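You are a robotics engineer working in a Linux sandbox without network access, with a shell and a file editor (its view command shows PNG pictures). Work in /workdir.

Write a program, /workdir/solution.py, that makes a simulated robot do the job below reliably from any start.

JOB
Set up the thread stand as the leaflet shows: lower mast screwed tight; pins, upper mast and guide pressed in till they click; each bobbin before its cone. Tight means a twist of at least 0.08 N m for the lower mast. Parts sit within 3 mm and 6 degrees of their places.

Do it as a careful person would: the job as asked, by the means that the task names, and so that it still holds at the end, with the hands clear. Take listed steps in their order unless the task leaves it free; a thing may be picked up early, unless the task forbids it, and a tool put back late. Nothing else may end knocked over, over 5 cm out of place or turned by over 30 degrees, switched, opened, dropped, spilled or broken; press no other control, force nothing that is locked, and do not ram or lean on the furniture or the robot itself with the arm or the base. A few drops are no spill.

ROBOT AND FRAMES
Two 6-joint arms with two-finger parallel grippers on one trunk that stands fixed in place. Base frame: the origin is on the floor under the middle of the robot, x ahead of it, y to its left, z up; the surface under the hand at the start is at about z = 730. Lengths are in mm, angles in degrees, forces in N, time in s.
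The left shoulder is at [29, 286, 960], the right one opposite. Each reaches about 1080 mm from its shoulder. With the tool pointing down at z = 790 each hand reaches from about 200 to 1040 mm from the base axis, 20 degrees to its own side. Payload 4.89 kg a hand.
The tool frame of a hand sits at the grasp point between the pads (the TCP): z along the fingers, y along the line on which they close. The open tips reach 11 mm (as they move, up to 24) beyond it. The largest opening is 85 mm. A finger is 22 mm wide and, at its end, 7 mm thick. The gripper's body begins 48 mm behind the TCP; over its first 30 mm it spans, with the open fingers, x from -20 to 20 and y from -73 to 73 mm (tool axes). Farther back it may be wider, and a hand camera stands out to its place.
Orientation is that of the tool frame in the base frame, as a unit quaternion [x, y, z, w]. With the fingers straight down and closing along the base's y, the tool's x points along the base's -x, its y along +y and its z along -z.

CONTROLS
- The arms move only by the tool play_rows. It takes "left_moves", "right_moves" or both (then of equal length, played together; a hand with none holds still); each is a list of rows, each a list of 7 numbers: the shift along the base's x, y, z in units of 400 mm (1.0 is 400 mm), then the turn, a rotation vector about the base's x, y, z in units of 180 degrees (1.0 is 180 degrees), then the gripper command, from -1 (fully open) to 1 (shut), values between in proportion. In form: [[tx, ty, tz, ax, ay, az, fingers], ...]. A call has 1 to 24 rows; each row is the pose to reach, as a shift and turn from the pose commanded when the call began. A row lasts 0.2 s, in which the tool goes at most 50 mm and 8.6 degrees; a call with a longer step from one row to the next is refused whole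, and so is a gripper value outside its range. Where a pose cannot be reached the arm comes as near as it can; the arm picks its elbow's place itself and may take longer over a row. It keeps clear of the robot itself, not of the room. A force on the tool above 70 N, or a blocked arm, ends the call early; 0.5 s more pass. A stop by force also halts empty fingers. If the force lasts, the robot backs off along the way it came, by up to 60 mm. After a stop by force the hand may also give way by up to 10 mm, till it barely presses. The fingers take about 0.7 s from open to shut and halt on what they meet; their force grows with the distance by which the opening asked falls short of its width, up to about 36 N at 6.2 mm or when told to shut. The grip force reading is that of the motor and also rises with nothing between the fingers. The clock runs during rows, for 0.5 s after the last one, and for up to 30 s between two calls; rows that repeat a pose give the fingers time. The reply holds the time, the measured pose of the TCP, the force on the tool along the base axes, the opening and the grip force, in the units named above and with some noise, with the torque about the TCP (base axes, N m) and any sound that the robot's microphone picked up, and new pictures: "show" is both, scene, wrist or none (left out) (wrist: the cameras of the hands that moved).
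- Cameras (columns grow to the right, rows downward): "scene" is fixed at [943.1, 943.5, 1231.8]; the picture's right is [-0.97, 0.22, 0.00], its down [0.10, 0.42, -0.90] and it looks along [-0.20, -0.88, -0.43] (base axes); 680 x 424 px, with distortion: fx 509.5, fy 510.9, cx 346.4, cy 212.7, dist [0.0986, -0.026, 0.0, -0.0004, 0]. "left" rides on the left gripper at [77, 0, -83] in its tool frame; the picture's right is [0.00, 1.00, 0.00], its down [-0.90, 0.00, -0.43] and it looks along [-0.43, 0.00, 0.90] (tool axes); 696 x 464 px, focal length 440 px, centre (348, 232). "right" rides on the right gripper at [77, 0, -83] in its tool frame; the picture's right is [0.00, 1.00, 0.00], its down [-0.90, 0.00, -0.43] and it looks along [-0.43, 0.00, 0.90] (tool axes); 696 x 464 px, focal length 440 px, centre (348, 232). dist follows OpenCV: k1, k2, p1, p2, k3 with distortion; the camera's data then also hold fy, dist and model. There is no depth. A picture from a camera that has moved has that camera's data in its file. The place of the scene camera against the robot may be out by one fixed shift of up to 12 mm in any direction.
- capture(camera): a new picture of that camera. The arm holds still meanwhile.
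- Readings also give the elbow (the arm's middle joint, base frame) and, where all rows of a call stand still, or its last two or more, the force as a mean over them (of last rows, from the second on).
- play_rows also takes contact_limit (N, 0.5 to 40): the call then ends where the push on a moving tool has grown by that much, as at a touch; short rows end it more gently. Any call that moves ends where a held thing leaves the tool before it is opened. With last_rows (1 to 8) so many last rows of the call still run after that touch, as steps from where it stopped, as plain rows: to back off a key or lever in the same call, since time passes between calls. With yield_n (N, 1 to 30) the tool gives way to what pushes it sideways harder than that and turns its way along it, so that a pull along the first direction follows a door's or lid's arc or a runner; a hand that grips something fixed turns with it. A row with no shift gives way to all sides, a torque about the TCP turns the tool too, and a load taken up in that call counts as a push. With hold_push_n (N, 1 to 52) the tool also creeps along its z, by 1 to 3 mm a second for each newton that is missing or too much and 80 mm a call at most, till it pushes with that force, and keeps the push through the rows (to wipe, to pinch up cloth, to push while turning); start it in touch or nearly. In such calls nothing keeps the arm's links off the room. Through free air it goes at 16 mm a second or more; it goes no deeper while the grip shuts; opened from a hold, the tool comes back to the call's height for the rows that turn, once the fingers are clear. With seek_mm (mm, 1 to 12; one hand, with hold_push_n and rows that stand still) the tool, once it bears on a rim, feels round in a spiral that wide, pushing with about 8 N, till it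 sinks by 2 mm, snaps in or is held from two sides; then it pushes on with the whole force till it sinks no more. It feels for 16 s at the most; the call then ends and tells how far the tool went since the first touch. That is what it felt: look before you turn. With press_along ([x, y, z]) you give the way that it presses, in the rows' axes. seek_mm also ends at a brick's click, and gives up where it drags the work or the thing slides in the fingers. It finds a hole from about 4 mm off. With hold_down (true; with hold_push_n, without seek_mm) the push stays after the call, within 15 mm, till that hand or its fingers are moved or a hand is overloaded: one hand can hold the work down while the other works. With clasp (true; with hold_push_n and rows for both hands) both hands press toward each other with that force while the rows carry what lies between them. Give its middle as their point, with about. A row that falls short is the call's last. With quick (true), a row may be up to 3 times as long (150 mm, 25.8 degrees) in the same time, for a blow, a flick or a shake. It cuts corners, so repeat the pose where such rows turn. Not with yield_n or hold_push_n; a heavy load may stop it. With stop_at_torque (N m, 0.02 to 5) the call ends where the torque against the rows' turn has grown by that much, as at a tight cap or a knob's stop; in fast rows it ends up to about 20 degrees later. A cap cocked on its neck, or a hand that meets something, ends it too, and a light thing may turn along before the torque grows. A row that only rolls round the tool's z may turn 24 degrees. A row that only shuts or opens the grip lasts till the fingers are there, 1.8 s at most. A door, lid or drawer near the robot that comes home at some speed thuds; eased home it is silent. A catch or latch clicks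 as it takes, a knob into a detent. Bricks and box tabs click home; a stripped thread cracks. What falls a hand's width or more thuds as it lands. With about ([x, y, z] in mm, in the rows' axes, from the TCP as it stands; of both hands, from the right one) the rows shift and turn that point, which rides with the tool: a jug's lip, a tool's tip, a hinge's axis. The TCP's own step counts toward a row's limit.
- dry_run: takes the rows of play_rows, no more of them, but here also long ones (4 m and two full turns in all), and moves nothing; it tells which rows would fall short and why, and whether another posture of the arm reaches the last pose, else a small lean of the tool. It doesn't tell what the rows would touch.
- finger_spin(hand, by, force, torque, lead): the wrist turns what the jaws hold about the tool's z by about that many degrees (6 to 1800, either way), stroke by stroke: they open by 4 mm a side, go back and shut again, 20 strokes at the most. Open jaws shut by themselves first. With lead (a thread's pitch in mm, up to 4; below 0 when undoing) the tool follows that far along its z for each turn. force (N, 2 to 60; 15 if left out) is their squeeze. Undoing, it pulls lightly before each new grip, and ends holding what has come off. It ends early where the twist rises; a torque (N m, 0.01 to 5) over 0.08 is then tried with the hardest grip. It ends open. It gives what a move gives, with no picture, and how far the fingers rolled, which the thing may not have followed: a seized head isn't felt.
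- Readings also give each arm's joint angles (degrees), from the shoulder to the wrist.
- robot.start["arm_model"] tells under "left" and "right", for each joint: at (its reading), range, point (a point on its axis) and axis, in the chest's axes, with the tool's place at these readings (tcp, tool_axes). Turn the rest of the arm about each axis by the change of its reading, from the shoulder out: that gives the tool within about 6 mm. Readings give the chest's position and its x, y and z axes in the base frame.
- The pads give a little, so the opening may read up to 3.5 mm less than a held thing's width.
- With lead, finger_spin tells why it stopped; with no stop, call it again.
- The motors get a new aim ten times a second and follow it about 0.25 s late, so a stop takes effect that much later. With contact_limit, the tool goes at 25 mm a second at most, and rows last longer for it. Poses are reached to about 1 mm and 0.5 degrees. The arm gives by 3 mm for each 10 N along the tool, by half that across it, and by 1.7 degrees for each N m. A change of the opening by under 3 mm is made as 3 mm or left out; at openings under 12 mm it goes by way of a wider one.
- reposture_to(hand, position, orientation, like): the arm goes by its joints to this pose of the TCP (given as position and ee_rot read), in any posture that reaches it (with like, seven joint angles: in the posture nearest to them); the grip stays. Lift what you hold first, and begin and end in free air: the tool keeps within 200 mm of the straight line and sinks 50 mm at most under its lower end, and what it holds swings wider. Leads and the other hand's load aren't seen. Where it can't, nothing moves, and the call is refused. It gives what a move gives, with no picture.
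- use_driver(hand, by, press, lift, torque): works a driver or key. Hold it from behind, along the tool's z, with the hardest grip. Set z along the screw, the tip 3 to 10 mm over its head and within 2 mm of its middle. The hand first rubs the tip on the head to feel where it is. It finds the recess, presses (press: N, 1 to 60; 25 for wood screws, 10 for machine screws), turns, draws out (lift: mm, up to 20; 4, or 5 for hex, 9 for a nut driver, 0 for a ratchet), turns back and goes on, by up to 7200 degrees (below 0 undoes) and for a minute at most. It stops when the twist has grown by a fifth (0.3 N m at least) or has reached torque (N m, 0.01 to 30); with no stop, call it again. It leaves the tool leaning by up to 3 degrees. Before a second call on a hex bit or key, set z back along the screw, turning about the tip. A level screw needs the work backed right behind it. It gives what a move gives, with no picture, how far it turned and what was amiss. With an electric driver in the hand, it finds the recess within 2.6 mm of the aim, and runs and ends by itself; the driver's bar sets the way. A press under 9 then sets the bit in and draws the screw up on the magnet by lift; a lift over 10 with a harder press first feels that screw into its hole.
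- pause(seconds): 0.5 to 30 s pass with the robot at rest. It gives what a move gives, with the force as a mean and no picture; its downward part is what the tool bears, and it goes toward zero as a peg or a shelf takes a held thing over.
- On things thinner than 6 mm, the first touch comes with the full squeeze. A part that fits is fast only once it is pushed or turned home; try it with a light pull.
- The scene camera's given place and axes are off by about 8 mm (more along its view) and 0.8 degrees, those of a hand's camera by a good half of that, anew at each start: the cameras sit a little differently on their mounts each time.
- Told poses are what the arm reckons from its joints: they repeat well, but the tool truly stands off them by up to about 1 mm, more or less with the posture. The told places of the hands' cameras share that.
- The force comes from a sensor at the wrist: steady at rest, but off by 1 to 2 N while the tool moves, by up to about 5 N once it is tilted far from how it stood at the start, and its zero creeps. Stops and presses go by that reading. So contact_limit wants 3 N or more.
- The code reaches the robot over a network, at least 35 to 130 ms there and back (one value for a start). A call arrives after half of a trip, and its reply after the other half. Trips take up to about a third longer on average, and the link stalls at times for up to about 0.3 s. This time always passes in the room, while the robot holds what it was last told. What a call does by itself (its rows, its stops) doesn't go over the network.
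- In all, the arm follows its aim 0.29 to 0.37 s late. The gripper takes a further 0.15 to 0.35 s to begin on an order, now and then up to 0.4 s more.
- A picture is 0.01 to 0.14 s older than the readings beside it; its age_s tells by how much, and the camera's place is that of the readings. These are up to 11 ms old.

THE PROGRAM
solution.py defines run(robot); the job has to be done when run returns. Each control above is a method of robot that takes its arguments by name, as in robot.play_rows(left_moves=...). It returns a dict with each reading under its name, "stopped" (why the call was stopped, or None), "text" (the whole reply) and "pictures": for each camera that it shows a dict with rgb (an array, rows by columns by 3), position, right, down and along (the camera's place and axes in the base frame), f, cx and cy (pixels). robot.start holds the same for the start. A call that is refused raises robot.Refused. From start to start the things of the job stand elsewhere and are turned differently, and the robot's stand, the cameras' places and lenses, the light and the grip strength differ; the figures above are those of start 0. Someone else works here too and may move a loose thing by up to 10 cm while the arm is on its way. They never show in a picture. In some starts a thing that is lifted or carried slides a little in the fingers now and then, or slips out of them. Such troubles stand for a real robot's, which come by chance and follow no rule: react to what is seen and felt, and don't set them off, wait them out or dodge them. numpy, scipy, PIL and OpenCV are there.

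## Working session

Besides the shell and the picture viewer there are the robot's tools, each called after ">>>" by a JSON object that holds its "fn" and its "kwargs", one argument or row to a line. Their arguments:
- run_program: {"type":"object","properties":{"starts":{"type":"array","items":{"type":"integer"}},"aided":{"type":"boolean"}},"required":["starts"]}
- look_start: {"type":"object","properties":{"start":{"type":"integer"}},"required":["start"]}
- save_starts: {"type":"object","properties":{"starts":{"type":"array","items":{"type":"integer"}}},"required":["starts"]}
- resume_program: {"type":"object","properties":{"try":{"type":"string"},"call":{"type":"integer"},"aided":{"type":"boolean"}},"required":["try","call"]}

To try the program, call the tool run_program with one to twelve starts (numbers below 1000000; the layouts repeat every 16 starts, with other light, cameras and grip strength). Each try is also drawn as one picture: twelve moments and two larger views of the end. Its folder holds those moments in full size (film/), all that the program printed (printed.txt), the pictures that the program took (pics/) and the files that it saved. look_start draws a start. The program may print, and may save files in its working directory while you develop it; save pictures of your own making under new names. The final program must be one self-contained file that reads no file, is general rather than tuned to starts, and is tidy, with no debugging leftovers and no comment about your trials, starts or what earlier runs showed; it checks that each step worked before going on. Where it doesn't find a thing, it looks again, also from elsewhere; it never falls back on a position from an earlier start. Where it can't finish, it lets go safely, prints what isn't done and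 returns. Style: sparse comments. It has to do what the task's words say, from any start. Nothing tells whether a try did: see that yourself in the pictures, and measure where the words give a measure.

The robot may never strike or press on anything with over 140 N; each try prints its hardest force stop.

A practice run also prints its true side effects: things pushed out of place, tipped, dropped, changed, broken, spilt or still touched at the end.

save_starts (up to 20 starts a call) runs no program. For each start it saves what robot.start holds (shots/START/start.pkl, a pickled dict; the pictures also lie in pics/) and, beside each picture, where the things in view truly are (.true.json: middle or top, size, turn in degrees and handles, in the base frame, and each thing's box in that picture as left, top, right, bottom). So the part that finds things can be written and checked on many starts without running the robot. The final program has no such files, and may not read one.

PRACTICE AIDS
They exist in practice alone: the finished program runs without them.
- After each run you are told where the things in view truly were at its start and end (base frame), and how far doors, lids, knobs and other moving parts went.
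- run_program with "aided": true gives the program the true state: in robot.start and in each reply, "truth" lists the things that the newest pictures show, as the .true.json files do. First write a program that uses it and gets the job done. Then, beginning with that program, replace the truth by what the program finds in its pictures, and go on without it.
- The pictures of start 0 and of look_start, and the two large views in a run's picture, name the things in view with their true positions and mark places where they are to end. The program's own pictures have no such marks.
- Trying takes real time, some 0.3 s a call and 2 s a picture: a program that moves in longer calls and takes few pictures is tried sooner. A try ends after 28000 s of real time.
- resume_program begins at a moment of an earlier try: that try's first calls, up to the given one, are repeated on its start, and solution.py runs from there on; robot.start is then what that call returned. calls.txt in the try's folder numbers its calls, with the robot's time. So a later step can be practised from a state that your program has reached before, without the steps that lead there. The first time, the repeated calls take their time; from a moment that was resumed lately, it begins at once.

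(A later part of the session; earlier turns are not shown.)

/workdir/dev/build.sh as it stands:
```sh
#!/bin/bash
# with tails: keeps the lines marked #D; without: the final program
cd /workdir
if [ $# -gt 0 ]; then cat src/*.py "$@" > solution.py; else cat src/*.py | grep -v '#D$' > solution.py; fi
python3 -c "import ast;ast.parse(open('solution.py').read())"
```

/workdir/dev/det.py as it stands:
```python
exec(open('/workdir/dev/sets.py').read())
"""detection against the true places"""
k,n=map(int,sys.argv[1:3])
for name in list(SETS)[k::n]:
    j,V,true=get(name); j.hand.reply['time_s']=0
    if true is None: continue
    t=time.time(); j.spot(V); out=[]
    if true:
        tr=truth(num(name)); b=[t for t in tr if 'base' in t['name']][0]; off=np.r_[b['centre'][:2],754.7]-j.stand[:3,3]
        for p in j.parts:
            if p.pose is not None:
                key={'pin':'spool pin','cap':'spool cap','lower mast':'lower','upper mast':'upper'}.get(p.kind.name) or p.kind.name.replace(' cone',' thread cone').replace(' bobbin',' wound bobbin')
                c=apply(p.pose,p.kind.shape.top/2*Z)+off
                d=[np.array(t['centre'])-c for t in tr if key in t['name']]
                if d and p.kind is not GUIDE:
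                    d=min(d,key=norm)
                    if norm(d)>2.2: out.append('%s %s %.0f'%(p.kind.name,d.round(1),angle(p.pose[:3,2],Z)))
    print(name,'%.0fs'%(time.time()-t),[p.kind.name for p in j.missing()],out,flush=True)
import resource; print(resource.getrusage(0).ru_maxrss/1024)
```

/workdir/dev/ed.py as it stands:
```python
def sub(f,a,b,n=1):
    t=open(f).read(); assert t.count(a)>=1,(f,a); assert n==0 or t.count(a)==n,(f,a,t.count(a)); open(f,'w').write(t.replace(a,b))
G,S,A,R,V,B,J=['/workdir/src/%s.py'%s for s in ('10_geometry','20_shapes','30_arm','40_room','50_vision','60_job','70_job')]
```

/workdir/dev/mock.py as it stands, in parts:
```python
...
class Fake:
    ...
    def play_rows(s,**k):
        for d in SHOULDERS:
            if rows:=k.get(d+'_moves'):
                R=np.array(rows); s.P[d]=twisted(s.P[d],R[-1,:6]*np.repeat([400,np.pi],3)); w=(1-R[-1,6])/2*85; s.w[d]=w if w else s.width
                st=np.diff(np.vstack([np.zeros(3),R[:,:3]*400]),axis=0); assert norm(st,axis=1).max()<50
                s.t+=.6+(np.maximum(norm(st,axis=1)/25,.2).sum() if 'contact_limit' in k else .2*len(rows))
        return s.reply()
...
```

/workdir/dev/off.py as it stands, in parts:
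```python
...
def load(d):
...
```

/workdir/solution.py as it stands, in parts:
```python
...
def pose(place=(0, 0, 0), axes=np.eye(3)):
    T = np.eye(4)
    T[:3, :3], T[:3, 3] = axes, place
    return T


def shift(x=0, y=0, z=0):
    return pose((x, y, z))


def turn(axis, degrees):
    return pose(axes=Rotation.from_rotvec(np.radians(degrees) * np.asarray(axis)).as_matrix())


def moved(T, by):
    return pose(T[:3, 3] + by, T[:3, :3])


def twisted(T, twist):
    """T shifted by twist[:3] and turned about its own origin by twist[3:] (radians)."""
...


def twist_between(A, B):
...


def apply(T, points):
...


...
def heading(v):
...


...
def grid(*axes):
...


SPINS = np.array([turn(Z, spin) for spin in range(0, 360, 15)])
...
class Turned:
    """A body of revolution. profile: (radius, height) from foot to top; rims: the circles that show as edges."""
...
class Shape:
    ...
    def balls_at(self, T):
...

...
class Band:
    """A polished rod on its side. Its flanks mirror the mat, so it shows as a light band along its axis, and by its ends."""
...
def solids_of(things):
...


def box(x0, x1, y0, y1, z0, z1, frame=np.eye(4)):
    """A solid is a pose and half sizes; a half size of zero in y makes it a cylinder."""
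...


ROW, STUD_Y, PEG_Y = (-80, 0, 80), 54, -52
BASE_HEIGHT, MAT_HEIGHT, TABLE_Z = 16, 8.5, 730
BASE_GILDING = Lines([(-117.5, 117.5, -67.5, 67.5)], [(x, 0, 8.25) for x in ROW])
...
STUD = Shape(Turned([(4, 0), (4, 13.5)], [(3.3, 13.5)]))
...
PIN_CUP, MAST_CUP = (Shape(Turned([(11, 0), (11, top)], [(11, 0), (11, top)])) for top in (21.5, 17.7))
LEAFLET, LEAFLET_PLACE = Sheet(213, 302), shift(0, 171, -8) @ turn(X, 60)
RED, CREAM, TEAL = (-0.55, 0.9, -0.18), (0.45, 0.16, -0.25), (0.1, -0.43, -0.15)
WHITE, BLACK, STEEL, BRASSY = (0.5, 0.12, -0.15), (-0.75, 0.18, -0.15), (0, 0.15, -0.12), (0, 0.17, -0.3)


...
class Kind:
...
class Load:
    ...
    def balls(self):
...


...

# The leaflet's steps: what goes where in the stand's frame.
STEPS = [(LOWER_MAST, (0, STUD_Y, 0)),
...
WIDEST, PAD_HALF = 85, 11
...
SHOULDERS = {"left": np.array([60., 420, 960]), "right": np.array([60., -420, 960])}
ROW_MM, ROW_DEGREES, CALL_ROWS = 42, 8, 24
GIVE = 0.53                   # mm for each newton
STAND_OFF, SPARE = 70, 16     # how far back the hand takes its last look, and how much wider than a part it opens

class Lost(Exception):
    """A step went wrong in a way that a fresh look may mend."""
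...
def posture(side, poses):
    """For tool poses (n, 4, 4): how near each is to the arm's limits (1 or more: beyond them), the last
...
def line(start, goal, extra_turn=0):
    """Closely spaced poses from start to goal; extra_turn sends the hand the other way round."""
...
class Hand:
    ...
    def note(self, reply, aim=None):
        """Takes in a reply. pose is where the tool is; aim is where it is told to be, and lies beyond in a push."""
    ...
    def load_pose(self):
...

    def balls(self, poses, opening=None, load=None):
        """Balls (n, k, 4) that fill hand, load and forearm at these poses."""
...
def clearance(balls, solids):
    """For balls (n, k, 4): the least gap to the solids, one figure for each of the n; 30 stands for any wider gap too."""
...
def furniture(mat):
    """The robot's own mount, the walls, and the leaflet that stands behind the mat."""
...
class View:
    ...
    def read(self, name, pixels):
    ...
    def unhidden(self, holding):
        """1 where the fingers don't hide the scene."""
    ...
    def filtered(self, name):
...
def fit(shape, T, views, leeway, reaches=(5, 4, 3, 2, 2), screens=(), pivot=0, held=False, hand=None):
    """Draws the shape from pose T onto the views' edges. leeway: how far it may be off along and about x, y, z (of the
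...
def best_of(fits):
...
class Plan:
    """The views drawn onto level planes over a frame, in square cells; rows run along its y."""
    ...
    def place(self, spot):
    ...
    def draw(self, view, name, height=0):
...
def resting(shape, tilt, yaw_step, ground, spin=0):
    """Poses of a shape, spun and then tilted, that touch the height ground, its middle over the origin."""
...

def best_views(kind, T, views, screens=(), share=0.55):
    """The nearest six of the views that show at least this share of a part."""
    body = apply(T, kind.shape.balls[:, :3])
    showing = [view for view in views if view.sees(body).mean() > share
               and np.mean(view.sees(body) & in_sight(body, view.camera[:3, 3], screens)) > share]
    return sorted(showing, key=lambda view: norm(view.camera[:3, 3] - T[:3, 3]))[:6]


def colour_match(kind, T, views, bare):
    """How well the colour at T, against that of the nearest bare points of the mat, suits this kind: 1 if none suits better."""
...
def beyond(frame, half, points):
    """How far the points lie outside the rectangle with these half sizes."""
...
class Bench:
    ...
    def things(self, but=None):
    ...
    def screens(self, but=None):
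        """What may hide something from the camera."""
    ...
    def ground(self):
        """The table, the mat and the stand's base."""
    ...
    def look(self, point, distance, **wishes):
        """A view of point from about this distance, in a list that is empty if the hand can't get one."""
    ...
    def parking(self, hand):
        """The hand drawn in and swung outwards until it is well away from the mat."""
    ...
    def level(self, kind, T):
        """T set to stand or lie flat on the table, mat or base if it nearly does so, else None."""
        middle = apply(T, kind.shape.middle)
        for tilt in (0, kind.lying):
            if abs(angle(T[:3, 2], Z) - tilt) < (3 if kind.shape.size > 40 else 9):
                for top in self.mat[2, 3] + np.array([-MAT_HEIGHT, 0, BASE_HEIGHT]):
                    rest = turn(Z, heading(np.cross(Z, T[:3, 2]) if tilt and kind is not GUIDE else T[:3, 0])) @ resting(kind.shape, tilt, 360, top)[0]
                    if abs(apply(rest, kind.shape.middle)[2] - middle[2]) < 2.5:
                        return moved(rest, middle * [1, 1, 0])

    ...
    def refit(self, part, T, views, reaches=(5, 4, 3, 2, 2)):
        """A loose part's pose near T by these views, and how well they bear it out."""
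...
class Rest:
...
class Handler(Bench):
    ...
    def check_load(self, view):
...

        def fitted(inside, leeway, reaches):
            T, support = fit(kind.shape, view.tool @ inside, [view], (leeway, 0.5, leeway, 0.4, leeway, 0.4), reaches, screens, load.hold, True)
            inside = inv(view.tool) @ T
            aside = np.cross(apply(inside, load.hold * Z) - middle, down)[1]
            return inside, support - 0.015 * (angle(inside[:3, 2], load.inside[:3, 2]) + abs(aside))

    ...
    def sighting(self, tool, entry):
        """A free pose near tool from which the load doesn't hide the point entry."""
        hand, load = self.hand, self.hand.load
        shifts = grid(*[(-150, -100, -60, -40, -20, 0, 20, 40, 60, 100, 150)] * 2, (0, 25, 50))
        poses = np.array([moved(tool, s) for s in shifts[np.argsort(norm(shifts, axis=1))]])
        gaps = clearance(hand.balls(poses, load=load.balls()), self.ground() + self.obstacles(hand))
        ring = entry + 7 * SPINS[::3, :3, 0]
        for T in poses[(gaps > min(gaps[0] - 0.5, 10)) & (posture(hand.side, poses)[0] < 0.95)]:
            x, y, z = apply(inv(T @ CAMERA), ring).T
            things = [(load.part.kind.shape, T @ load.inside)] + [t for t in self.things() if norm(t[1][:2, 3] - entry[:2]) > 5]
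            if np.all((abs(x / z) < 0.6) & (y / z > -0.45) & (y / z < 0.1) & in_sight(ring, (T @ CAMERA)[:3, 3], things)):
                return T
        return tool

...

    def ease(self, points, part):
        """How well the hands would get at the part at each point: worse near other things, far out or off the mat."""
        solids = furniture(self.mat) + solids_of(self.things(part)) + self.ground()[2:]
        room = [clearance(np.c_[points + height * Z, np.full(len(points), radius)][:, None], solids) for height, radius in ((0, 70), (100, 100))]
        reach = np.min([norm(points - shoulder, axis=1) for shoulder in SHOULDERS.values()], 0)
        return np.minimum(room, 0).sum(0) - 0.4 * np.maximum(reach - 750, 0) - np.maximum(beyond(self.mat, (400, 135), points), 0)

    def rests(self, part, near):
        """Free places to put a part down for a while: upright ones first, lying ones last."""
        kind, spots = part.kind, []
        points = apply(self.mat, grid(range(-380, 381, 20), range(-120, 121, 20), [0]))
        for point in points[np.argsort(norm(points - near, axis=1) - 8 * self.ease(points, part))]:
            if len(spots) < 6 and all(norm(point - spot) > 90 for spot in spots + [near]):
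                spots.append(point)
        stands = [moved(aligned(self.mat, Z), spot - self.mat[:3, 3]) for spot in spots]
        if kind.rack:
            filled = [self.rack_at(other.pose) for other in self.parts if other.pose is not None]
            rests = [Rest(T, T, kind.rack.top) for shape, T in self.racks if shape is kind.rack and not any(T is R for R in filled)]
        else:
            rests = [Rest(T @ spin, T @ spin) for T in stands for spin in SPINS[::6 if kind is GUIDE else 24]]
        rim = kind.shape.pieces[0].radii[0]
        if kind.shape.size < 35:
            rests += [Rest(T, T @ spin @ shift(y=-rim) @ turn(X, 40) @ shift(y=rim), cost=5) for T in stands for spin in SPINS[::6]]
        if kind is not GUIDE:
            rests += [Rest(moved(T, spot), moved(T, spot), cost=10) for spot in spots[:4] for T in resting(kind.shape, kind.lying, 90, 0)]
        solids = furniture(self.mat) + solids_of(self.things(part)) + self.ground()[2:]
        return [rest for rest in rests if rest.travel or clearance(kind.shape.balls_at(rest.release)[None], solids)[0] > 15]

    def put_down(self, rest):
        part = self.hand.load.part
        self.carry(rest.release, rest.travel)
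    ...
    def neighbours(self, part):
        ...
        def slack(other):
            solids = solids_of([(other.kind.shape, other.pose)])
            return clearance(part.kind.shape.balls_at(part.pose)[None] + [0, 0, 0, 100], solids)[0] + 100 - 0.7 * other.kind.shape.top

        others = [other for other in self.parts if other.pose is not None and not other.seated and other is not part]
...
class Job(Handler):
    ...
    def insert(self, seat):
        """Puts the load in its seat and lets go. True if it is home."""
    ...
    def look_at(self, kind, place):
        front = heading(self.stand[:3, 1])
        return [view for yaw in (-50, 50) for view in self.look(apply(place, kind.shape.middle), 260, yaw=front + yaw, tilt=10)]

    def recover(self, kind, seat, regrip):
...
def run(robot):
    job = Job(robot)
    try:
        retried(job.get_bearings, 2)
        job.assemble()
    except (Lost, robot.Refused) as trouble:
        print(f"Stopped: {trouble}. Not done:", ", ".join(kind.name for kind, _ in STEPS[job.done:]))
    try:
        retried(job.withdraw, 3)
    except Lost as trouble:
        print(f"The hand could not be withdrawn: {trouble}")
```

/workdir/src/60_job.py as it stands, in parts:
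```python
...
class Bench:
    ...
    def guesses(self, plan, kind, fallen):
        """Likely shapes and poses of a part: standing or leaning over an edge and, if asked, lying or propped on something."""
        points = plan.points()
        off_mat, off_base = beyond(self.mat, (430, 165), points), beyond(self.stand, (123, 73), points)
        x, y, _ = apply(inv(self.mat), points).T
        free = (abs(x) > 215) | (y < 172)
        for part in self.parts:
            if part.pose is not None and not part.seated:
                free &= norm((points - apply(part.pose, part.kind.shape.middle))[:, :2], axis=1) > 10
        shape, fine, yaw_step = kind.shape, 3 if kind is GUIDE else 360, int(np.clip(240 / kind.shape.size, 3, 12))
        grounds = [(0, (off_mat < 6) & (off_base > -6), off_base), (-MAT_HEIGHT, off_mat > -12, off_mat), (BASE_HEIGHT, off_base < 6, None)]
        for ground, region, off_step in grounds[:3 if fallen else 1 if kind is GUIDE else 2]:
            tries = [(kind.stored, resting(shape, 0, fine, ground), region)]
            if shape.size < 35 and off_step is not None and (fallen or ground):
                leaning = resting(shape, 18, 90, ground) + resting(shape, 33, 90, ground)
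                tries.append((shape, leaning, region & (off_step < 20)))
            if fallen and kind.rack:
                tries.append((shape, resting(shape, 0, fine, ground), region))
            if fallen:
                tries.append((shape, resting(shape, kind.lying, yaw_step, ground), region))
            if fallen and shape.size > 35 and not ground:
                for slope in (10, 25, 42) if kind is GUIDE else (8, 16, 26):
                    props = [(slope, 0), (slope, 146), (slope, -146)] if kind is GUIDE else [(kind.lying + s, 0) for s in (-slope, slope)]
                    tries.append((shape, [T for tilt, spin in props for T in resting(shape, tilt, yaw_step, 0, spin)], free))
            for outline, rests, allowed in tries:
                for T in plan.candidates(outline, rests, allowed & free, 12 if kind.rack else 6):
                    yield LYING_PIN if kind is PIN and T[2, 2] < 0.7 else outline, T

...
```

```bash
cd /workdir && grep -n '.\{126,\}' src/*.py | grep -v '#D$' | cut -c5-
```

```text
20_shapes.py:199:CONE = Shape(Turned([(23, 0), (27.1, 10), (18.5, 86), (17.1, 87.9), (8.6, 88.7), (8.6, 95)], [(27.1, 10), (17.1, 87.9), (8.6, 95), (5.7, 95)]))
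20_shapes.py:201:LOWER_MAST = Kind("lower mast", Shape(Turned([(12.7, 0), (12.7, 16), (7, 16), (7, 100)], [(12.7, 0), (12.7, 16), (7, 16), (7, 100), (4.3, 100)])),
20_shapes.py:206:HOLDER = Kind("cone holder", Shape(Turned([(24.2, 0), (24.2, 3), (15, 3), (11.5, 39.7)], [(24.2, 0), (24.2, 3), (4.1, 39.7)])),
20_shapes.py:210:CAP = Kind("cap", Shape(Turned([(13.9, 0), (13.9, 2.3), (8.4, 2.3), (8.4, 18.7), (4, 21)], [(13.9, 0), (13.9, 2.3), (8.4, 18.7)])),
20_shapes.py:214:UPPER_MAST = Kind("upper mast", Shape(Turned([(3.9, 0), (3.9, 20), (6.9, 20), (6.9, 32), (5, 32), (5, 104), (3.4, 104), (3.4, 115), (2.3, 116)],
30_arm.py:35:        *[grid([-7, 7], [(1 - f) * (y + 23) + f * (y / 10 + 60)], [(1 - f) * (z - 48) - f * 70], [10]) for f in (0, 0.33, 0.67, 1)],
30_arm.py:109:        self.clicked |= any(line.startswith("heard") and ("snap" in line or "click" in line) for line in reply["text"].splitlines())
30_arm.py:111:        self.pose = twisted(pose(reply[self.side + "_position"], Rotation.from_quat(reply[self.side + "_ee_rot"]).as_matrix()), self.bias)
30_arm.py:120:            rows = [[*(twist_between(self.aim, T) / np.repeat([400, np.pi], 3)).tolist(), 1 - 2 * self.fingers / WIDEST] for T in chunk]
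30_arm.py:122:                self.note(self.robot.play_rows(**{self.side + "_moves": rows}, **options), None if "hold_push_n" in options else chunk[-1])
40_room.py:14:            gap[:, near] = np.minimum(gap[:, near], norm(np.maximum(q, 0), axis=0) + np.minimum(q.max(0), 0) - balls[:, near, 3])
40_room.py:20:    solids = [box(-200, 170, -590, 590, 700, 802)] + [(pose(shoulder - 40 * Z), (85, 0, 125)) for shoulder in SHOULDERS.values()]
40_room.py:94:                    for less in ((0, 2, 3, 4, 5) if kind.depth < 7 else (0, 2, 4, 7, 10, 12, 14)) for lower in lowerings if kind.depth - less > shallowest]
40_room.py:104:    poses = np.array([tools @ shift(z=-d) for d in np.linspace(0, STAND_OFF, 4)] + [shift(z=h) @ tools for h in (rise / 2, rise + 10)])
40_room.py:118:        gap = clearance(hand.balls(poses[:, fine].reshape(-1, 4, 4), kind.width + SPARE), solids).reshape(len(poses), -1).min(0)
50_vision.py:35:            self.maps[name] = self.unhidden(name == "around load") if name in ("open", "around load") else self.filtered(name)
50_vision.py:171:        plan = sum(s * (np.minimum(self.draw(v, name), 1) - level) for s, v in zip(seen, self.views)) / np.maximum(sum(seen), 1)
50_vision.py:245:    lowest = min(apply(T @ p.place, np.c_[0 * p.radii, side * p.radii, p.heights])[:, 2].min() for p in shape.pieces for side in (-1, 1))
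50_vision.py:258:    """How well the colour at T, against that of the nearest bare points of the mat, suits this kind: 1 if none suits better."""
60_job.py:36:        return self.things(but) + [(LEAFLET, self.mat @ LEAFLET_PLACE)] + ([(load.part.kind.shape, self.hand.load_pose())] if load else [])
60_job.py:45:        return furniture(self.mat) + solids_of(self.things(but)) + other.solids(other.pose if hand is self.hand else self.parking(other))
60_job.py:117:        stand, support = fit(BASE_GILDING, self.stand, [view], (1.5, 1.5, 0.3, 0.02, 0.02, 0.3), (8, 6, 4, 3, 2), self.screens())
60_job.py:144:        leeway = (0.5, 0.5, 0.3, 0.02, 0.02, 0.1) if any(hand.calibrated for hand in self.hands) else (10, 10, 5, 0.05, 0.05, 2)
60_job.py:145:        stand, support = fit(BASE_GILDING, self.stand, views, leeway, (12, 10, 8, 6, 4, 3, 2, 2), self.things(), hand=self.hand)
60_job.py:188:                    rest = turn(Z, heading(np.cross(Z, T[:3, 2]) if tilt and kind is not GUIDE else T[:3, 0])) @ resting(kind.shape, tilt, 360, top)[0]
60_job.py:204:        """Likely shapes and poses of a part: standing or leaning over an edge and, if asked, lying or propped on something."""
60_job.py:213:        grounds = [(0, (off_mat < 6) & (off_base > -6), off_base), (-MAT_HEIGHT, off_mat > -12, off_mat), (BASE_HEIGHT, off_base < 6, None)]
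60_job.py:225:                    props = [(slope, 0), (slope, 146), (slope, -146)] if kind is GUIDE else [(kind.lying + s, 0) for s in (-slope, slope)]
60_job.py:253:        others = [(part.kind.shape, part.pose) for part in self.parts if part.pose is not None] + ([] if kind.rack else self.racks)
60_job.py:255:        return gaps.min() > -2 - kind.shape.size / 10 and np.median(gaps) > 3 and clearance(balls, self.ground()).min() > -4.5
60_job.py:261:        whole, changed = (Plan(some, self.mat @ shift(0, 45), (500, 270), 2) for some in (views, [v.changes for v in views if v.changes]))
60_job.py:267:                found += [(support * colour_match(kind, T, near, bare), kind, shape, T, near) for shape, T, support, near in seen[kind.shape]]
70_job.py:61:            T, support = best_of(self.refit(part, moved(part.pose, by), [view], (10, 8, 6, 4, 3, 2)) for by in grid(nudges, nudges, [0]))
70_job.py:111:            T, support = fit(kind.shape, view.tool @ inside, [view], (leeway, 0.5, leeway, 0.4, leeway, 0.4), reaches, screens, load.hold, True)
70_job.py:146:            things = [(load.part.kind.shape, T @ load.inside)] + [t for t in self.things() if norm(t[1][:2, 3] - entry[:2]) > 5]
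70_job.py:215:        room = [clearance(np.c_[points + height * Z, np.full(len(points), radius)][:, None], solids) for height, radius in ((0, 70), (100, 100))]
70_job.py:217:        return np.minimum(room, 0).sum(0) - 0.4 * np.maximum(reach - 750, 0) - np.maximum(beyond(self.mat, (400, 135), points), 0)
70_job.py:229:            rests = [Rest(T, T, kind.rack.top) for shape, T in self.racks if shape is kind.rack and not any(T is R for R in filled)]
70_job.py:234:            rests += [Rest(T, T @ spin @ shift(y=-rim) @ turn(X, 40) @ shift(y=rim), cost=5) for T in stands for spin in SPINS[::6]]
70_job.py:236:            rests += [Rest(moved(T, spot), moved(T, spot), cost=10) for spot in spots[:4] for T in resting(kind.shape, kind.lying, 90, 0)]
70_job.py:282:            return clearance(part.kind.shape.balls_at(part.pose)[None] + [0, 0, 0, 100], solids)[0] + 100 - 0.7 * other.kind.shape.top
70_job.py:300:        gaps = np.min([clearance(balls + np.c_[f * shifts, 0 * shifts[:, 0]][:, None], solids) for f in np.linspace(0, 1, 12)], 0)
70_job.py:319:                for before, after in [(shift(*f * push), np.eye(4)) for f in (0, 1, 0.67, 0.33)] + [(np.eye(4), shift(z=-d)) for d in (35, STAND_OFF)]:
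70_job.py:322:                        starts = starts[(posture(hand.side, poses)[0] < 0.9) & (clearance(at, solids) > 2.5) & (clearance(at, ground) > 0.5)]
70_job.py:378:        starts = [place @ shift(z=pivot) @ turn(X, a) @ turn(Y, b) @ turn(Z, c) @ shift(z=-pivot) for a, b, c in grid(leans, leans, turns)]
70_job.py:379:        return best_of(fit(part.kind.shape, T, views, (0.3, 0.3, 0.3, 1, 1, 1), (6, 4, 3, 2), screens, pivot) for T in starts)
70_job.py:390:        posts = [part for part in self.parts if part.seated and part.kind.click and norm(part.pose[:2, 3] - place[:2, 3]) < 5]
70_job.py:484:        return [view for yaw in (-50, 50) for view in self.look(apply(place, kind.shape.middle), 260, yaw=front + yaw, tilt=10)]
```

```bash
cd /workdir && cp -r src /tmp/src_034a && cat > /tmp/e.py <<'EOF'
import sys; sys.path.insert(0,'dev')
from ed import *
t=open(S).read()
a=t.index('CONE = Shape('); b=t.index("# The leaflet's steps")
t=t[:a]+'''COLOURS = {"red": RED, "cream": CREAM, "teal": TEAL}
CONE = Shape(Turned([(23, 0), (27.1, 10), (18.5, 86), (17.1, 87.9), (8.6, 88.7), (8.6, 95)],
                    [(27.1, 10), (17.1, 87.9), (8.6, 95), (5.7, 95)]))
BOBBIN = Shape(Turned([(9.75, 0), (9.75, 11.2)], [(9.75, 1), (9.75, 10.9), (4, 10.9)]))
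LYING_PIN = Band(4, 126)

LOWER_MAST = Kind("lower mast",
                  Shape(Turned([(12.7, 0), (12.7, 16), (7, 16), (7, 100)],
                               [(12.7, 0), (12.7, 16), (7, 16), (7, 100), (4.3, 100)])),
                  BRASSY, hold=82, depth=12, lying=93.5, travel=13.5, rack=STUD, thread=4)
PIN = Kind("pin",
           Shape(Turned([(4, 0), (4, 124.7), (2.7, 126)], [(3.9, 0.5), (4, 124.7), (2.7, 126)])),
           STEEL, hold=112, depth=10, lying=90, travel=12, click=21, rack=PIN_CUP)
HOLDER = Kind("cone holder",
              Shape(Turned([(24.2, 0), (24.2, 3), (15, 3), (11.5, 39.7)], [(24.2, 0), (24.2, 3), (4.1, 39.7)])),
              WHITE, hold=30, depth=8, lying=109, travel=114)
CONES = [Kind(f"{name} cone", CONE, colour, hold=70, depth=12, lying=97, travel=110) for name, colour in COLOURS.items()]
CAP = Kind("cap",
           Shape(Turned([(13.9, 0), (13.9, 2.3), (8.4, 2.3), (8.4, 18.7), (4, 21)], [(13.9, 0), (13.9, 2.3), (8.4, 18.7)])),
           BLACK, hold=15, depth=9, lying=109, travel=15, brim=2.3)
BOBBINS = [Kind(f"{name} bobbin", BOBBIN, colour, hold=6, depth=3.5, lying=90, travel=15) for name, colour in COLOURS.items()]
UPPER_MAST = Kind("upper mast",
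                  Shape(Turned([(3.9, 0), (3.9, 20), (6.9, 20), (6.9, 32), (5, 32), (5, 104), (3.4, 104), (3.4, 115), (2.3, 116)],
                               [(3.9, 1), (6.9, 20), (6.9, 32), (5, 32), (5, 104), (3.4, 115), (2.3, 116)])),
                  STEEL, hold=90, depth=10, lying=91.4, travel=19, click=24, rack=MAST_CUP)
GUIDE = Kind("guide",
             Shape(Turned([(8, 0), (8, 16), (4, 18)], [(8, 16)]),
                   Turned([(1.9, 8), (1.9, 45)], place=shift(z=2) @ turn(X, 90)),
                   *[Turned([(1.9, 9), (1.9, 71)], place=shift(0, -54, 2) @ turn(Y, a)) for a in (90, -90)],
                   *[Turned([(8.6, 0), (8.6, 3.7)], [(8.6, 3.7), (4.2, 3.7)], shift(x, -54)) for x in ROW]),
             CHROME, hold=11.5, depth=6, lying=165, travel=12, click=30, brim=3.5)

'''+t[b:]
t=t.replace('COLOURS = {"red": RED, "cream": CREAM, "teal": TEAL}\n','').replace('COLOURS.items()','THREADS.items()')
t=t.replace('''RED, CREAM, TEAL = (-0.55, 0.9, -0.18), (0.45, 0.16, -0.25), (0.1, -0.43, -0.15)
WHITE, BLACK, STEEL, BRASSY = (0.5, 0.12, -0.15), (-0.75, 0.18, -0.15), (0, 0.15, -0.12), (0, 0.17, -0.3)
''','''THREADS = {"red": (-0.55, 0.9, -0.18), "cream": (0.45, 0.16, -0.25), "teal": (0.1, -0.43, -0.15)}
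WHITE, BLACK = (0.5, 0.12, -0.15), (-0.75, 0.18, -0.15)
STEEL, CHROME, BRASSY = (0, 0.15, -0.12), (0.3, 0.12, -0.12), (0, 0.17, -0.3)
''')
open(S,'w').write(t)

sub(A,'''        *[grid([-7, 7], [(1 - f) * (y + 23) + f * (y / 10 + 60)], [(1 - f) * (z - 48) - f * 70], [10]) for f in (0, 0.33, 0.67, 1)],
''','''        *[grid([-7, 7], [(1 - f) * (y + 23) + f * (y / 10 + 60)], [(1 - f) * (z - 48) - f * 70], [10])
          for f in (0, 0.33, 0.67, 1)],
''')
sub(A,'''        self.clicked |= any(line.startswith("heard") and ("snap" in line or "click" in line) for line in reply["text"].splitlines())
''','''        sounds = [text for text in reply["text"].splitlines() if text.startswith("heard")]
        self.clicked |= any("snap" in sound or "click" in sound for sound in sounds)
''')
sub(A,'''        self.pose = twisted(pose(reply[self.side + "_position"], Rotation.from_quat(reply[self.side + "_ee_rot"]).as_matrix()), self.bias)
''','''        axes = Rotation.from_quat(reply[self.side + "_ee_rot"]).as_matrix()
        self.pose = twisted(pose(reply[self.side + "_position"], axes), self.bias)
''')
sub(A,'''            rows = [[*(twist_between(self.aim, T) / np.repeat([400, np.pi], 3)).tolist(), 1 - 2 * self.fingers / WIDEST] for T in chunk]
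            try:
                self.note(self.robot.play_rows(**{self.side + "_moves": rows}, **options), None if "hold_push_n" in options else chunk[-1])
            except self.robot.Refused as refusal:
                raise Lost(f"a move was refused: {refusal}")
''','''            rows = [[*(twist_between(self.aim, T) / ROW_UNITS).tolist(), 1 - 2 * self.fingers / WIDEST] for T in chunk]
            try:
                reply = self.robot.play_rows(**{self.side + "_moves": rows}, **options)
            except self.robot.Refused as refusal:
                raise Lost(f"a move was refused: {refusal}")
            self.note(reply, None if "hold_push_n" in options else chunk[-1])
''')
sub(A,'''ROW_MM, ROW_DEGREES, CALL_ROWS = 42, 8, 24
''','''ROW_MM, ROW_DEGREES, CALL_ROWS = 42, 8, 24
ROW_UNITS = np.repeat([400, np.pi], 3)
''')
sub(R,'''            gap[:, near] = np.minimum(gap[:, near], norm(np.maximum(q, 0), axis=0) + np.minimum(q.max(0), 0) - balls[:, near, 3])
''','''            distance = norm(np.maximum(q, 0), axis=0) + np.minimum(q.max(0), 0)
            gap[:, near] = np.minimum(gap[:, near], distance - balls[:, near, 3])
''')
sub(R,'''    solids = [box(-200, 170, -590, 590, 700, 802)] + [(pose(shoulder - 40 * Z), (85, 0, 125)) for shoulder in SHOULDERS.values()]
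    solids += [box(-2000, 2000, 500, 900, -100, 1500, mat), box(1400, 1800, -2000, 2000, -100, 1500, mat)]
    return solids + [box(-195, 195, 250, 400, -20, 110, mat), box(-213, 213, 0, 302, -25, 2, mat @ LEAFLET_PLACE)]
''','''    return [box(-200, 170, -590, 590, 700, 802), *[(pose(shoulder - 40 * Z), (85, 0, 125)) for shoulder in SHOULDERS.values()],
            box(-2000, 2000, 500, 900, -100, 1500, mat), box(1400, 1800, -2000, 2000, -100, 1500, mat),
            box(-195, 195, 250, 400, -20, 110, mat), box(-213, 213, 0, 302, -25, 2, mat @ LEAFLET_PLACE)]
''')
sub(R,'''                    for less in ((0, 2, 3, 4, 5) if kind.depth < 7 else (0, 2, 4, 7, 10, 12, 14)) for lower in lowerings if kind.depth - less > shallowest]
''','''                    for less in ((0, 2, 3, 4, 5) if kind.depth < 7 else (0, 2, 4, 7, 10, 12, 14))
                    for lower in lowerings if kind.depth - less > shallowest]
''')
sub(R,'''    poses = np.array([tools @ shift(z=-d) for d in np.linspace(0, STAND_OFF, 4)] + [shift(z=h) @ tools for h in (rise / 2, rise + 10)])
''','''    way_in = [tools @ shift(z=-d) for d in np.linspace(0, STAND_OFF, 4)]
    poses = np.array(way_in + [shift(z=h) @ tools for h in (rise / 2, rise + 10)])
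''')
sub(R,'''        gap = clearance(hand.balls(poses[:, fine].reshape(-1, 4, 4), kind.width + SPARE), solids).reshape(len(poses), -1).min(0)
''','''        balls = hand.balls(poses[:, fine].reshape(-1, 4, 4), kind.width + SPARE)
        gap = clearance(balls, solids).reshape(len(poses), -1).min(0)
''')
sub(V,'''            self.maps[name] = self.unhidden(name == "around load") if name in ("open", "around load") else self.filtered(name)
''','''            is_mask = name in ("open", "around load")
            self.maps[name] = self.unhidden(name == "around load") if is_mask else self.filtered(name)
''')
sub(V,'''        plan = sum(s * (np.minimum(self.draw(v, name), 1) - level) for s, v in zip(seen, self.views)) / np.maximum(sum(seen), 1)
''','''        total = sum(s * (np.minimum(self.draw(view, name), 1) - level) for s, view in zip(seen, self.views))
        plan = total / np.maximum(sum(seen), 1)
''')
sub(V,'''    lowest = min(apply(T @ p.place, np.c_[0 * p.radii, side * p.radii, p.heights])[:, 2].min() for p in shape.pieces for side in (-1, 1))
''','''    lowest = min(apply(T @ piece.place, np.c_[0 * piece.radii, side * piece.radii, piece.heights])[:, 2].min()
                 for piece in shape.pieces for side in (-1, 1))
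''')
sub(V,'''"""How well the colour at T, against that of the nearest bare points of the mat, suits this kind: 1 if none suits better."""''','''"""How well the colour at T, against that of the nearest bare mat, suits this kind: 1 if no kind suits better."""''')
sub(B,'''        return self.things(but) + [(LEAFLET, self.mat @ LEAFLET_PLACE)] + ([(load.part.kind.shape, self.hand.load_pose())] if load else [])
''','''        held = [(load.part.kind.shape, self.hand.load_pose())] if load else []
        return self.things(but) + [(LEAFLET, self.mat @ LEAFLET_PLACE)] + held
''')
sub(B,'''        return furniture(self.mat) + solids_of(self.things(but)) + other.solids(other.pose if hand is self.hand else self.parking(other))
''','''        other_pose = other.pose if hand is self.hand else self.parking(other)
        return furniture(self.mat) + solids_of(self.things(but)) + other.solids(other_pose)
''')
sub(B,'''        stand, support = fit(BASE_GILDING, self.stand, [view], (1.5, 1.5, 0.3, 0.02, 0.02, 0.3), (8, 6, 4, 3, 2), self.screens())
''','''        leeway = (1.5, 1.5, 0.3, 0.02, 0.02, 0.3)
        stand, support = fit(BASE_GILDING, self.stand, [view], leeway, (8, 6, 4, 3, 2), self.screens())
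''')
sub(B,'''        leeway = (0.5, 0.5, 0.3, 0.02, 0.02, 0.1) if any(hand.calibrated for hand in self.hands) else (10, 10, 5, 0.05, 0.05, 2)
        stand, support = fit(BASE_GILDING, self.stand, views, leeway, (12, 10, 8, 6, 4, 3, 2, 2), self.things(), hand=self.hand)
''','''        known = any(hand.calibrated for hand in self.hands)
        leeway = (0.5, 0.5, 0.3, 0.02, 0.02, 0.1) if known else (10, 10, 5, 0.05, 0.05, 2)
        reaches = (12, 10, 8, 6, 4, 3, 2, 2)
        stand, support = fit(BASE_GILDING, self.stand, views, leeway, reaches, self.things(), hand=self.hand)
''')
sub(B,'''                for top in self.mat[2, 3] + np.array([-MAT_HEIGHT, 0, BASE_HEIGHT]):
                    rest = turn(Z, heading(np.cross(Z, T[:3, 2]) if tilt and kind is not GUIDE else T[:3, 0])) @ resting(kind.shape, tilt, 360, top)[0]
''','''                yaw = heading(np.cross(Z, T[:3, 2]) if tilt and kind is not GUIDE else T[:3, 0])
                for top in self.mat[2, 3] + np.array([-MAT_HEIGHT, 0, BASE_HEIGHT]):
                    rest = turn(Z, yaw) @ resting(kind.shape, tilt, 360, top)[0]
''')
sub(B,'''"""Likely shapes and poses of a part: standing or leaning over an edge and, if asked, lying or propped on something."""''','''"""Likely shapes and poses of a part: standing or leaning over an edge and, if asked, lying or propped up."""''')
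sub(B,'''        grounds = [(0, (off_mat < 6) & (off_base > -6), off_base), (-MAT_HEIGHT, off_mat > -12, off_mat), (BASE_HEIGHT, off_base < 6, None)]
''','''        grounds = [(0, (off_mat < 6) & (off_base > -6), off_base),
                   (-MAT_HEIGHT, off_mat > -12, off_mat),
                   (BASE_HEIGHT, off_base < 6, None)]
''')
sub(B,'''                for slope in (10, 25, 42) if kind is GUIDE else (8, 16, 26):
                    props = [(slope, 0), (slope, 146), (slope, -146)] if kind is GUIDE else [(kind.lying + s, 0) for s in (-slope, slope)]
                    tries.append((shape, [T for tilt, spin in props for T in resting(shape, tilt, yaw_step, 0, spin)], free))
''','''                tries += [(shape, rests, free) for rests in propped(kind, yaw_step)]
''')
sub(V,'''def best_views(''','''def propped(kind, yaw_step):
    """Poses of a long part with one end up on something, a list for each slope. The guide has three ends."""
    if kind is GUIDE:
        ways = [[(slope, spin) for spin in (0, 146, -146)] for slope in (10, 25, 42)]
    else:
        ways = [[(kind.lying - slope, 0), (kind.lying + slope, 0)] for slope in (8, 16, 26)]
    return [[T for tilt, spin in way for T in resting(kind.shape, tilt, yaw_step, 0, spin)] for way in ways]


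def best_views(''')
sub(B,'''        others = [(part.kind.shape, part.pose) for part in self.parts if part.pose is not None] + ([] if kind.rack else self.racks)
        gaps = clearance(balls, solids_of(others))
        return gaps.min() > -2 - kind.shape.size / 10 and np.median(gaps) > 3 and clearance(balls, self.ground()).min() > -4.5
''','''        others = [(part.kind.shape, part.pose) for part in self.parts if part.pose is not None]
        gaps = clearance(balls, solids_of(others + ([] if kind.rack else self.racks)))
        above_ground = clearance(balls, self.ground()).min() > -4.5
        return above_ground and gaps.min() > -2 - kind.shape.size / 10 and np.median(gaps) > 3
''')
sub(B,'''        whole, changed = (Plan(some, self.mat @ shift(0, 45), (500, 270), 2) for some in (views, [v.changes for v in views if v.changes]))
''','''        changes = [view.changes for view in views if view.changes]
        whole, changed = (Plan(some, self.mat @ shift(0, 45), (500, 270), 2) for some in (views, changes))
''')
sub(B,'''                found += [(support * colour_match(kind, T, near, bare), kind, shape, T, near) for shape, T, support, near in seen[kind.shape]]
''','''                found += [(support * colour_match(kind, T, near, bare), kind, shape, T, near)
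                          for shape, T, support, near in seen[kind.shape]]
''')
sub(J,'''            T, support = best_of(self.refit(part, moved(part.pose, by), [view], (10, 8, 6, 4, 3, 2)) for by in grid(nudges, nudges, [0]))
''','''            starts = [moved(part.pose, by) for by in grid(nudges, nudges, [0])]
            T, support = best_of(self.refit(part, start, [view], (10, 8, 6, 4, 3, 2)) for start in starts)
''')
sub(J,'''        def fitted(inside, leeway, reaches):
            T, support = fit(kind.shape, view.tool @ inside, [view], (leeway, 0.5, leeway, 0.4, leeway, 0.4), reaches, screens, load.hold, True)
''','''        def fitted(inside, play, reaches):
            leeway = (play, 0.5, play, 0.4, play, 0.4)
            T, support = fit(kind.shape, view.tool @ inside, [view], leeway, reaches, screens, load.hold, held=True)
''')
sub(J,'''        ring = entry + 7 * SPINS[::3, :3, 0]
''','''        ring = entry + 7 * SPINS[::3, :3, 0]
        others = [(shape, T) for shape, T in self.things() if norm(T[:2, 3] - entry[:2]) > 5]
''')
sub(J,'''            things = [(load.part.kind.shape, T @ load.inside)] + [t for t in self.things() if norm(t[1][:2, 3] - entry[:2]) > 5]
''','''            things = [(load.part.kind.shape, T @ load.inside)] + others
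''')
sub(J,'''        solids = furniture(self.mat) + solids_of(self.things(part)) + self.ground()[2:]
        room = [clearance(np.c_[points + height * Z, np.full(len(points), radius)][:, None], solids) for height, radius in ((0, 70), (100, 100))]
        reach = np.min([norm(points - shoulder, axis=1) for shoulder in SHOULDERS.values()], 0)
        return np.minimum(room, 0).sum(0) - 0.4 * np.maximum(reach - 750, 0) - np.maximum(beyond(self.mat, (400, 135), points), 0)
''','''        room = [clearance(np.c_[points + height * Z, np.full(len(points), radius)][:, None], self.clutter(part))
                for height, radius in ((0, 70), (100, 100))]
        reach = np.min([norm(points - shoulder, axis=1) for shoulder in SHOULDERS.values()], 0)
        off_mat = np.maximum(beyond(self.mat, (400, 135), points), 0)
        return np.minimum(room, 0).sum(0) - 0.4 * np.maximum(reach - 750, 0) - off_mat
''')
sub(J,'''    def ease(self''','''    def clutter(self, but):
        """All that stands on or round the mat."""
        return furniture(self.mat) + solids_of(self.things(but)) + self.ground()[2:]

    def ease(self''')
sub(J,'''            rests = [Rest(T, T, kind.rack.top) for shape, T in self.racks if shape is kind.rack and not any(T is R for R in filled)]
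''','''            empty = [T for shape, T in self.racks if shape is kind.rack and not any(T is R for R in filled)]
            rests = [Rest(T, T, kind.rack.top) for T in empty]
''')
sub(J,'''        rim = kind.shape.pieces[0].radii[0]
        if kind.shape.size < 35:
            rests += [Rest(T, T @ spin @ shift(y=-rim) @ turn(X, 40) @ shift(y=rim), cost=5) for T in stands for spin in SPINS[::6]]
        if kind is not GUIDE:
            rests += [Rest(moved(T, spot), moved(T, spot), cost=10) for spot in spots[:4] for T in resting(kind.shape, kind.lying, 90, 0)]
        solids = furniture(self.mat) + solids_of(self.things(part)) + self.ground()[2:]
''','''        if kind.shape.size < 35:
            rim = kind.shape.pieces[0].radii[0]
            on_rim = shift(y=-rim) @ turn(X, 40) @ shift(y=rim)
            rests += [Rest(T, T @ spin @ on_rim, cost=5) for T in stands for spin in SPINS[::6]]
        if kind is not GUIDE:
            lying = [moved(T, spot) for spot in spots[:4] for T in resting(kind.shape, kind.lying, 90, 0)]
            rests += [Rest(T, T, cost=10) for T in lying]
        solids = self.clutter(part)
''')
sub(J,'''            solids = solids_of([(other.kind.shape, other.pose)])
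            return clearance(part.kind.shape.balls_at(part.pose)[None] + [0, 0, 0, 100], solids)[0] + 100 - 0.7 * other.kind.shape.top
''','''            swollen = part.kind.shape.balls_at(part.pose)[None] + [0, 0, 0, 100]
            return clearance(swollen, solids_of([(other.kind.shape, other.pose)]))[0] + 100 - 0.7 * other.kind.shape.top
''')
sub(J,'''        gaps = np.min([clearance(balls + np.c_[f * shifts, 0 * shifts[:, 0]][:, None], solids) for f in np.linspace(0, 1, 12)], 0)
''','''        steps = np.c_[shifts, np.zeros(len(shifts))][:, None]
        gaps = np.min([clearance(balls + f * steps, solids) for f in np.linspace(0, 1, 12)], 0)
''')
sub(J,'''                for before, after in [(shift(*f * push), np.eye(4)) for f in (0, 1, 0.67, 0.33)] + [(np.eye(4), shift(z=-d)) for d in (35, STAND_OFF)]:
                    if len(starts):
                        at = hand.balls(poses := before @ starts @ after, 0)
                        starts = starts[(posture(hand.side, poses)[0] < 0.9) & (clearance(at, solids) > 2.5) & (clearance(at, ground) > 0.5)]
''','''                for share, back in ((0, 0), (1, 0), (0.67, 0), (0.33, 0), (0, 35), (0, STAND_OFF)):
                    if len(starts):
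                        poses = shift(*share * push) @ starts @ shift(z=-back)
                        at = hand.balls(poses, 0)
                        clear = (clearance(at, solids) > 2.5) & (clearance(at, ground) > 0.5)
                        starts = starts[clear & (posture(hand.side, poses)[0] < 0.9)]
''')
sub(J,'''        starts = [place @ shift(z=pivot) @ turn(X, a) @ turn(Y, b) @ turn(Z, c) @ shift(z=-pivot) for a, b, c in grid(leans, leans, turns)]
        return best_of(fit(part.kind.shape, T, views, (0.3, 0.3, 0.3, 1, 1, 1), (6, 4, 3, 2), screens, pivot) for T in starts)
''','''        starts = [place @ shift(z=pivot) @ turn(X, a) @ turn(Y, b) @ turn(Z, c) @ shift(z=-pivot)
                  for a, b, c in grid(leans, leans, turns)]
        leeway = (0.3, 0.3, 0.3, 1, 1, 1)
        return best_of(fit(part.kind.shape, T, views, leeway, (6, 4, 3, 2), screens, pivot) for T in starts)
''')
sub(J,'''        posts = [part for part in self.parts if part.seated and part.kind.click and norm(part.pose[:2, 3] - place[:2, 3]) < 5]
''','''        posts = [part for part in self.parts
                 if part.seated and part.kind.click and norm(part.pose[:2, 3] - place[:2, 3]) < 5]
''')
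sub(J,'''        front = heading(self.stand[:3, 1])
        return [view for yaw in (-50, 50) for view in self.look(apply(place, kind.shape.middle), 260, yaw=front + yaw, tilt=10)]
''','''        front, point = heading(self.stand[:3, 1]), apply(place, kind.shape.middle)
        return [view for yaw in (-50, 50) for view in self.look(point, 260, yaw=front + yaw, tilt=10)]
''')
sub(J,'''    except (Lost, robot.Refused) as trouble:
        print(f"Stopped''','''    except Exception as trouble:
        print(f"Stopped''')
EOF
python3 /tmp/e.py && dev/build.sh && awk '{ if (length($0)>130) n++; if (length($0)>125) m++; if (length($0)>120) k++ } END {print k, m, n, NR}' solution.py; python3 -m pyflakes solution.py 2>&1 | head; grep -n "print\|debug" solution.py; grep -n "RED\b\|CREAM\|TEAL" src/*.py dev/*.py | head
```

```text
25 3  1797
python3.13: No module named pyflakes
1763:                    print(f"{kind.name}: {trouble}")
1783:            print(f"Trying again: {trouble}")
1793:        print(f"Stopped: {trouble}. Not done:", ", ".join(kind.name for kind, _ in STEPS[job.done:]))
1797:        print(f"The hand could not be withdrawn: {trouble}")
```

```bash
cd /workdir && export OMP_NUM_THREADS=1 && (python3 dev/mock.py 3 13 6 > /tmp/m0.txt 2>&1; python3 dev/det.py 0 8 >> /tmp/m0.txt 2>&1) & cd /workdir; export OMP_NUM_THREADS=1; timeout 500 python3 dev/mock2.py 1 3 1 4 11 14 2>&1 | cut -c1-250; wait; cat /tmp/m0.txt
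```

```text
ok   1 0 L8 pin [-154.  121.    4.] -30 cpu1 l75  []
ok   1 1 L5 pin [-262.  101.    4.] 105 cpu13 l20 l60 l75 ASIDE teal ['it first had to be freed']
ok   1 2 L15 pin [-284.   98.    4.] 0 cpu10 l90 l60  []
ok   4 0 L9 cone holder [-218.  -96.   19.] 120 cpu6 l-75 l30  []
ok   4 1 L9 cone holder [-149.  -46.   19.] -30 cpu9 l90 l30 SHOVE cone holder left [ 0. 78.  0.] 0 ['it first had to be freed']
ok   4 2 L12 cone holder [-269.  -13.   19.] 90 cpu5 l90 l30  []
FAIL 11 0 L14 cap [181. -90.  11.] -45 cpu10 l0 r-75 ASIDE guide ['it first had to be freed', 'no free way for the right hand']
FAIL 11 1 L0 cap [ -19. -181.    2.] 30 cpu9  SHOVE cap left [-30. -30.   0.] 0 SHOVE cap left [-30. -30.   0.] 0 SHOVE cap left [-30. -30.   0.] 0 SHOVE cap left [30. 30.  0.] 0 SHOVE cap left [-30. -30.   0.] 0 ['it first had to be freed']
ok   11 2 L11 cap [-107. -139.   11.] -60 cpu2 l-90 SHOVE cap left [ 59. 102.   0.] 0 ['it first had to be freed']
FAIL 14 0 L14 cream bobbin [28.  6. 26.] -150 cpu8   ['there is no way to take it']
FAIL 14 1 L4 cream bobbin [ 12. -74.  26.] 45 cpu7   ['there is no way to take it']
FAIL 14 2 L3 cream bobbin [19. 11. 26.] 104 cpu6   ['there is no way to take it']
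3 t493 cpu13 l10 l30 l30 l40 l30 l30 l30 l10 l10 l10 l0 l0 l10 l20 l20 l10 l10 l0 []
13 t574 cpu19 l10 l30 l30 l40 l30 l-30 l30 r-75 r10 r0 r40 r10 r0 r0 r20 l10 l10 l10 l0 []
6 t498 cpu13 l0 l0 l0 l0 l30 l20 l30 l0 l0 l0 l0 l0 l-10 l10 l10 l0 l0 l0 []
  spot cream cone 0.68 [-280. -116.   59.] 0
010_start32 36s [] []
010_start44 36s [] []
026_start74 13s [] []
632.16796875
```

```bash
cd /workdir && dev/build.sh && md5sum solution.py && cp solution.py /tmp/final_034.py && rm -rf /tmp/src_034 && cp -r src /tmp/src_034
```

```text
571f6aae42da034a4369c6c21e3a1e62  solution.py
```

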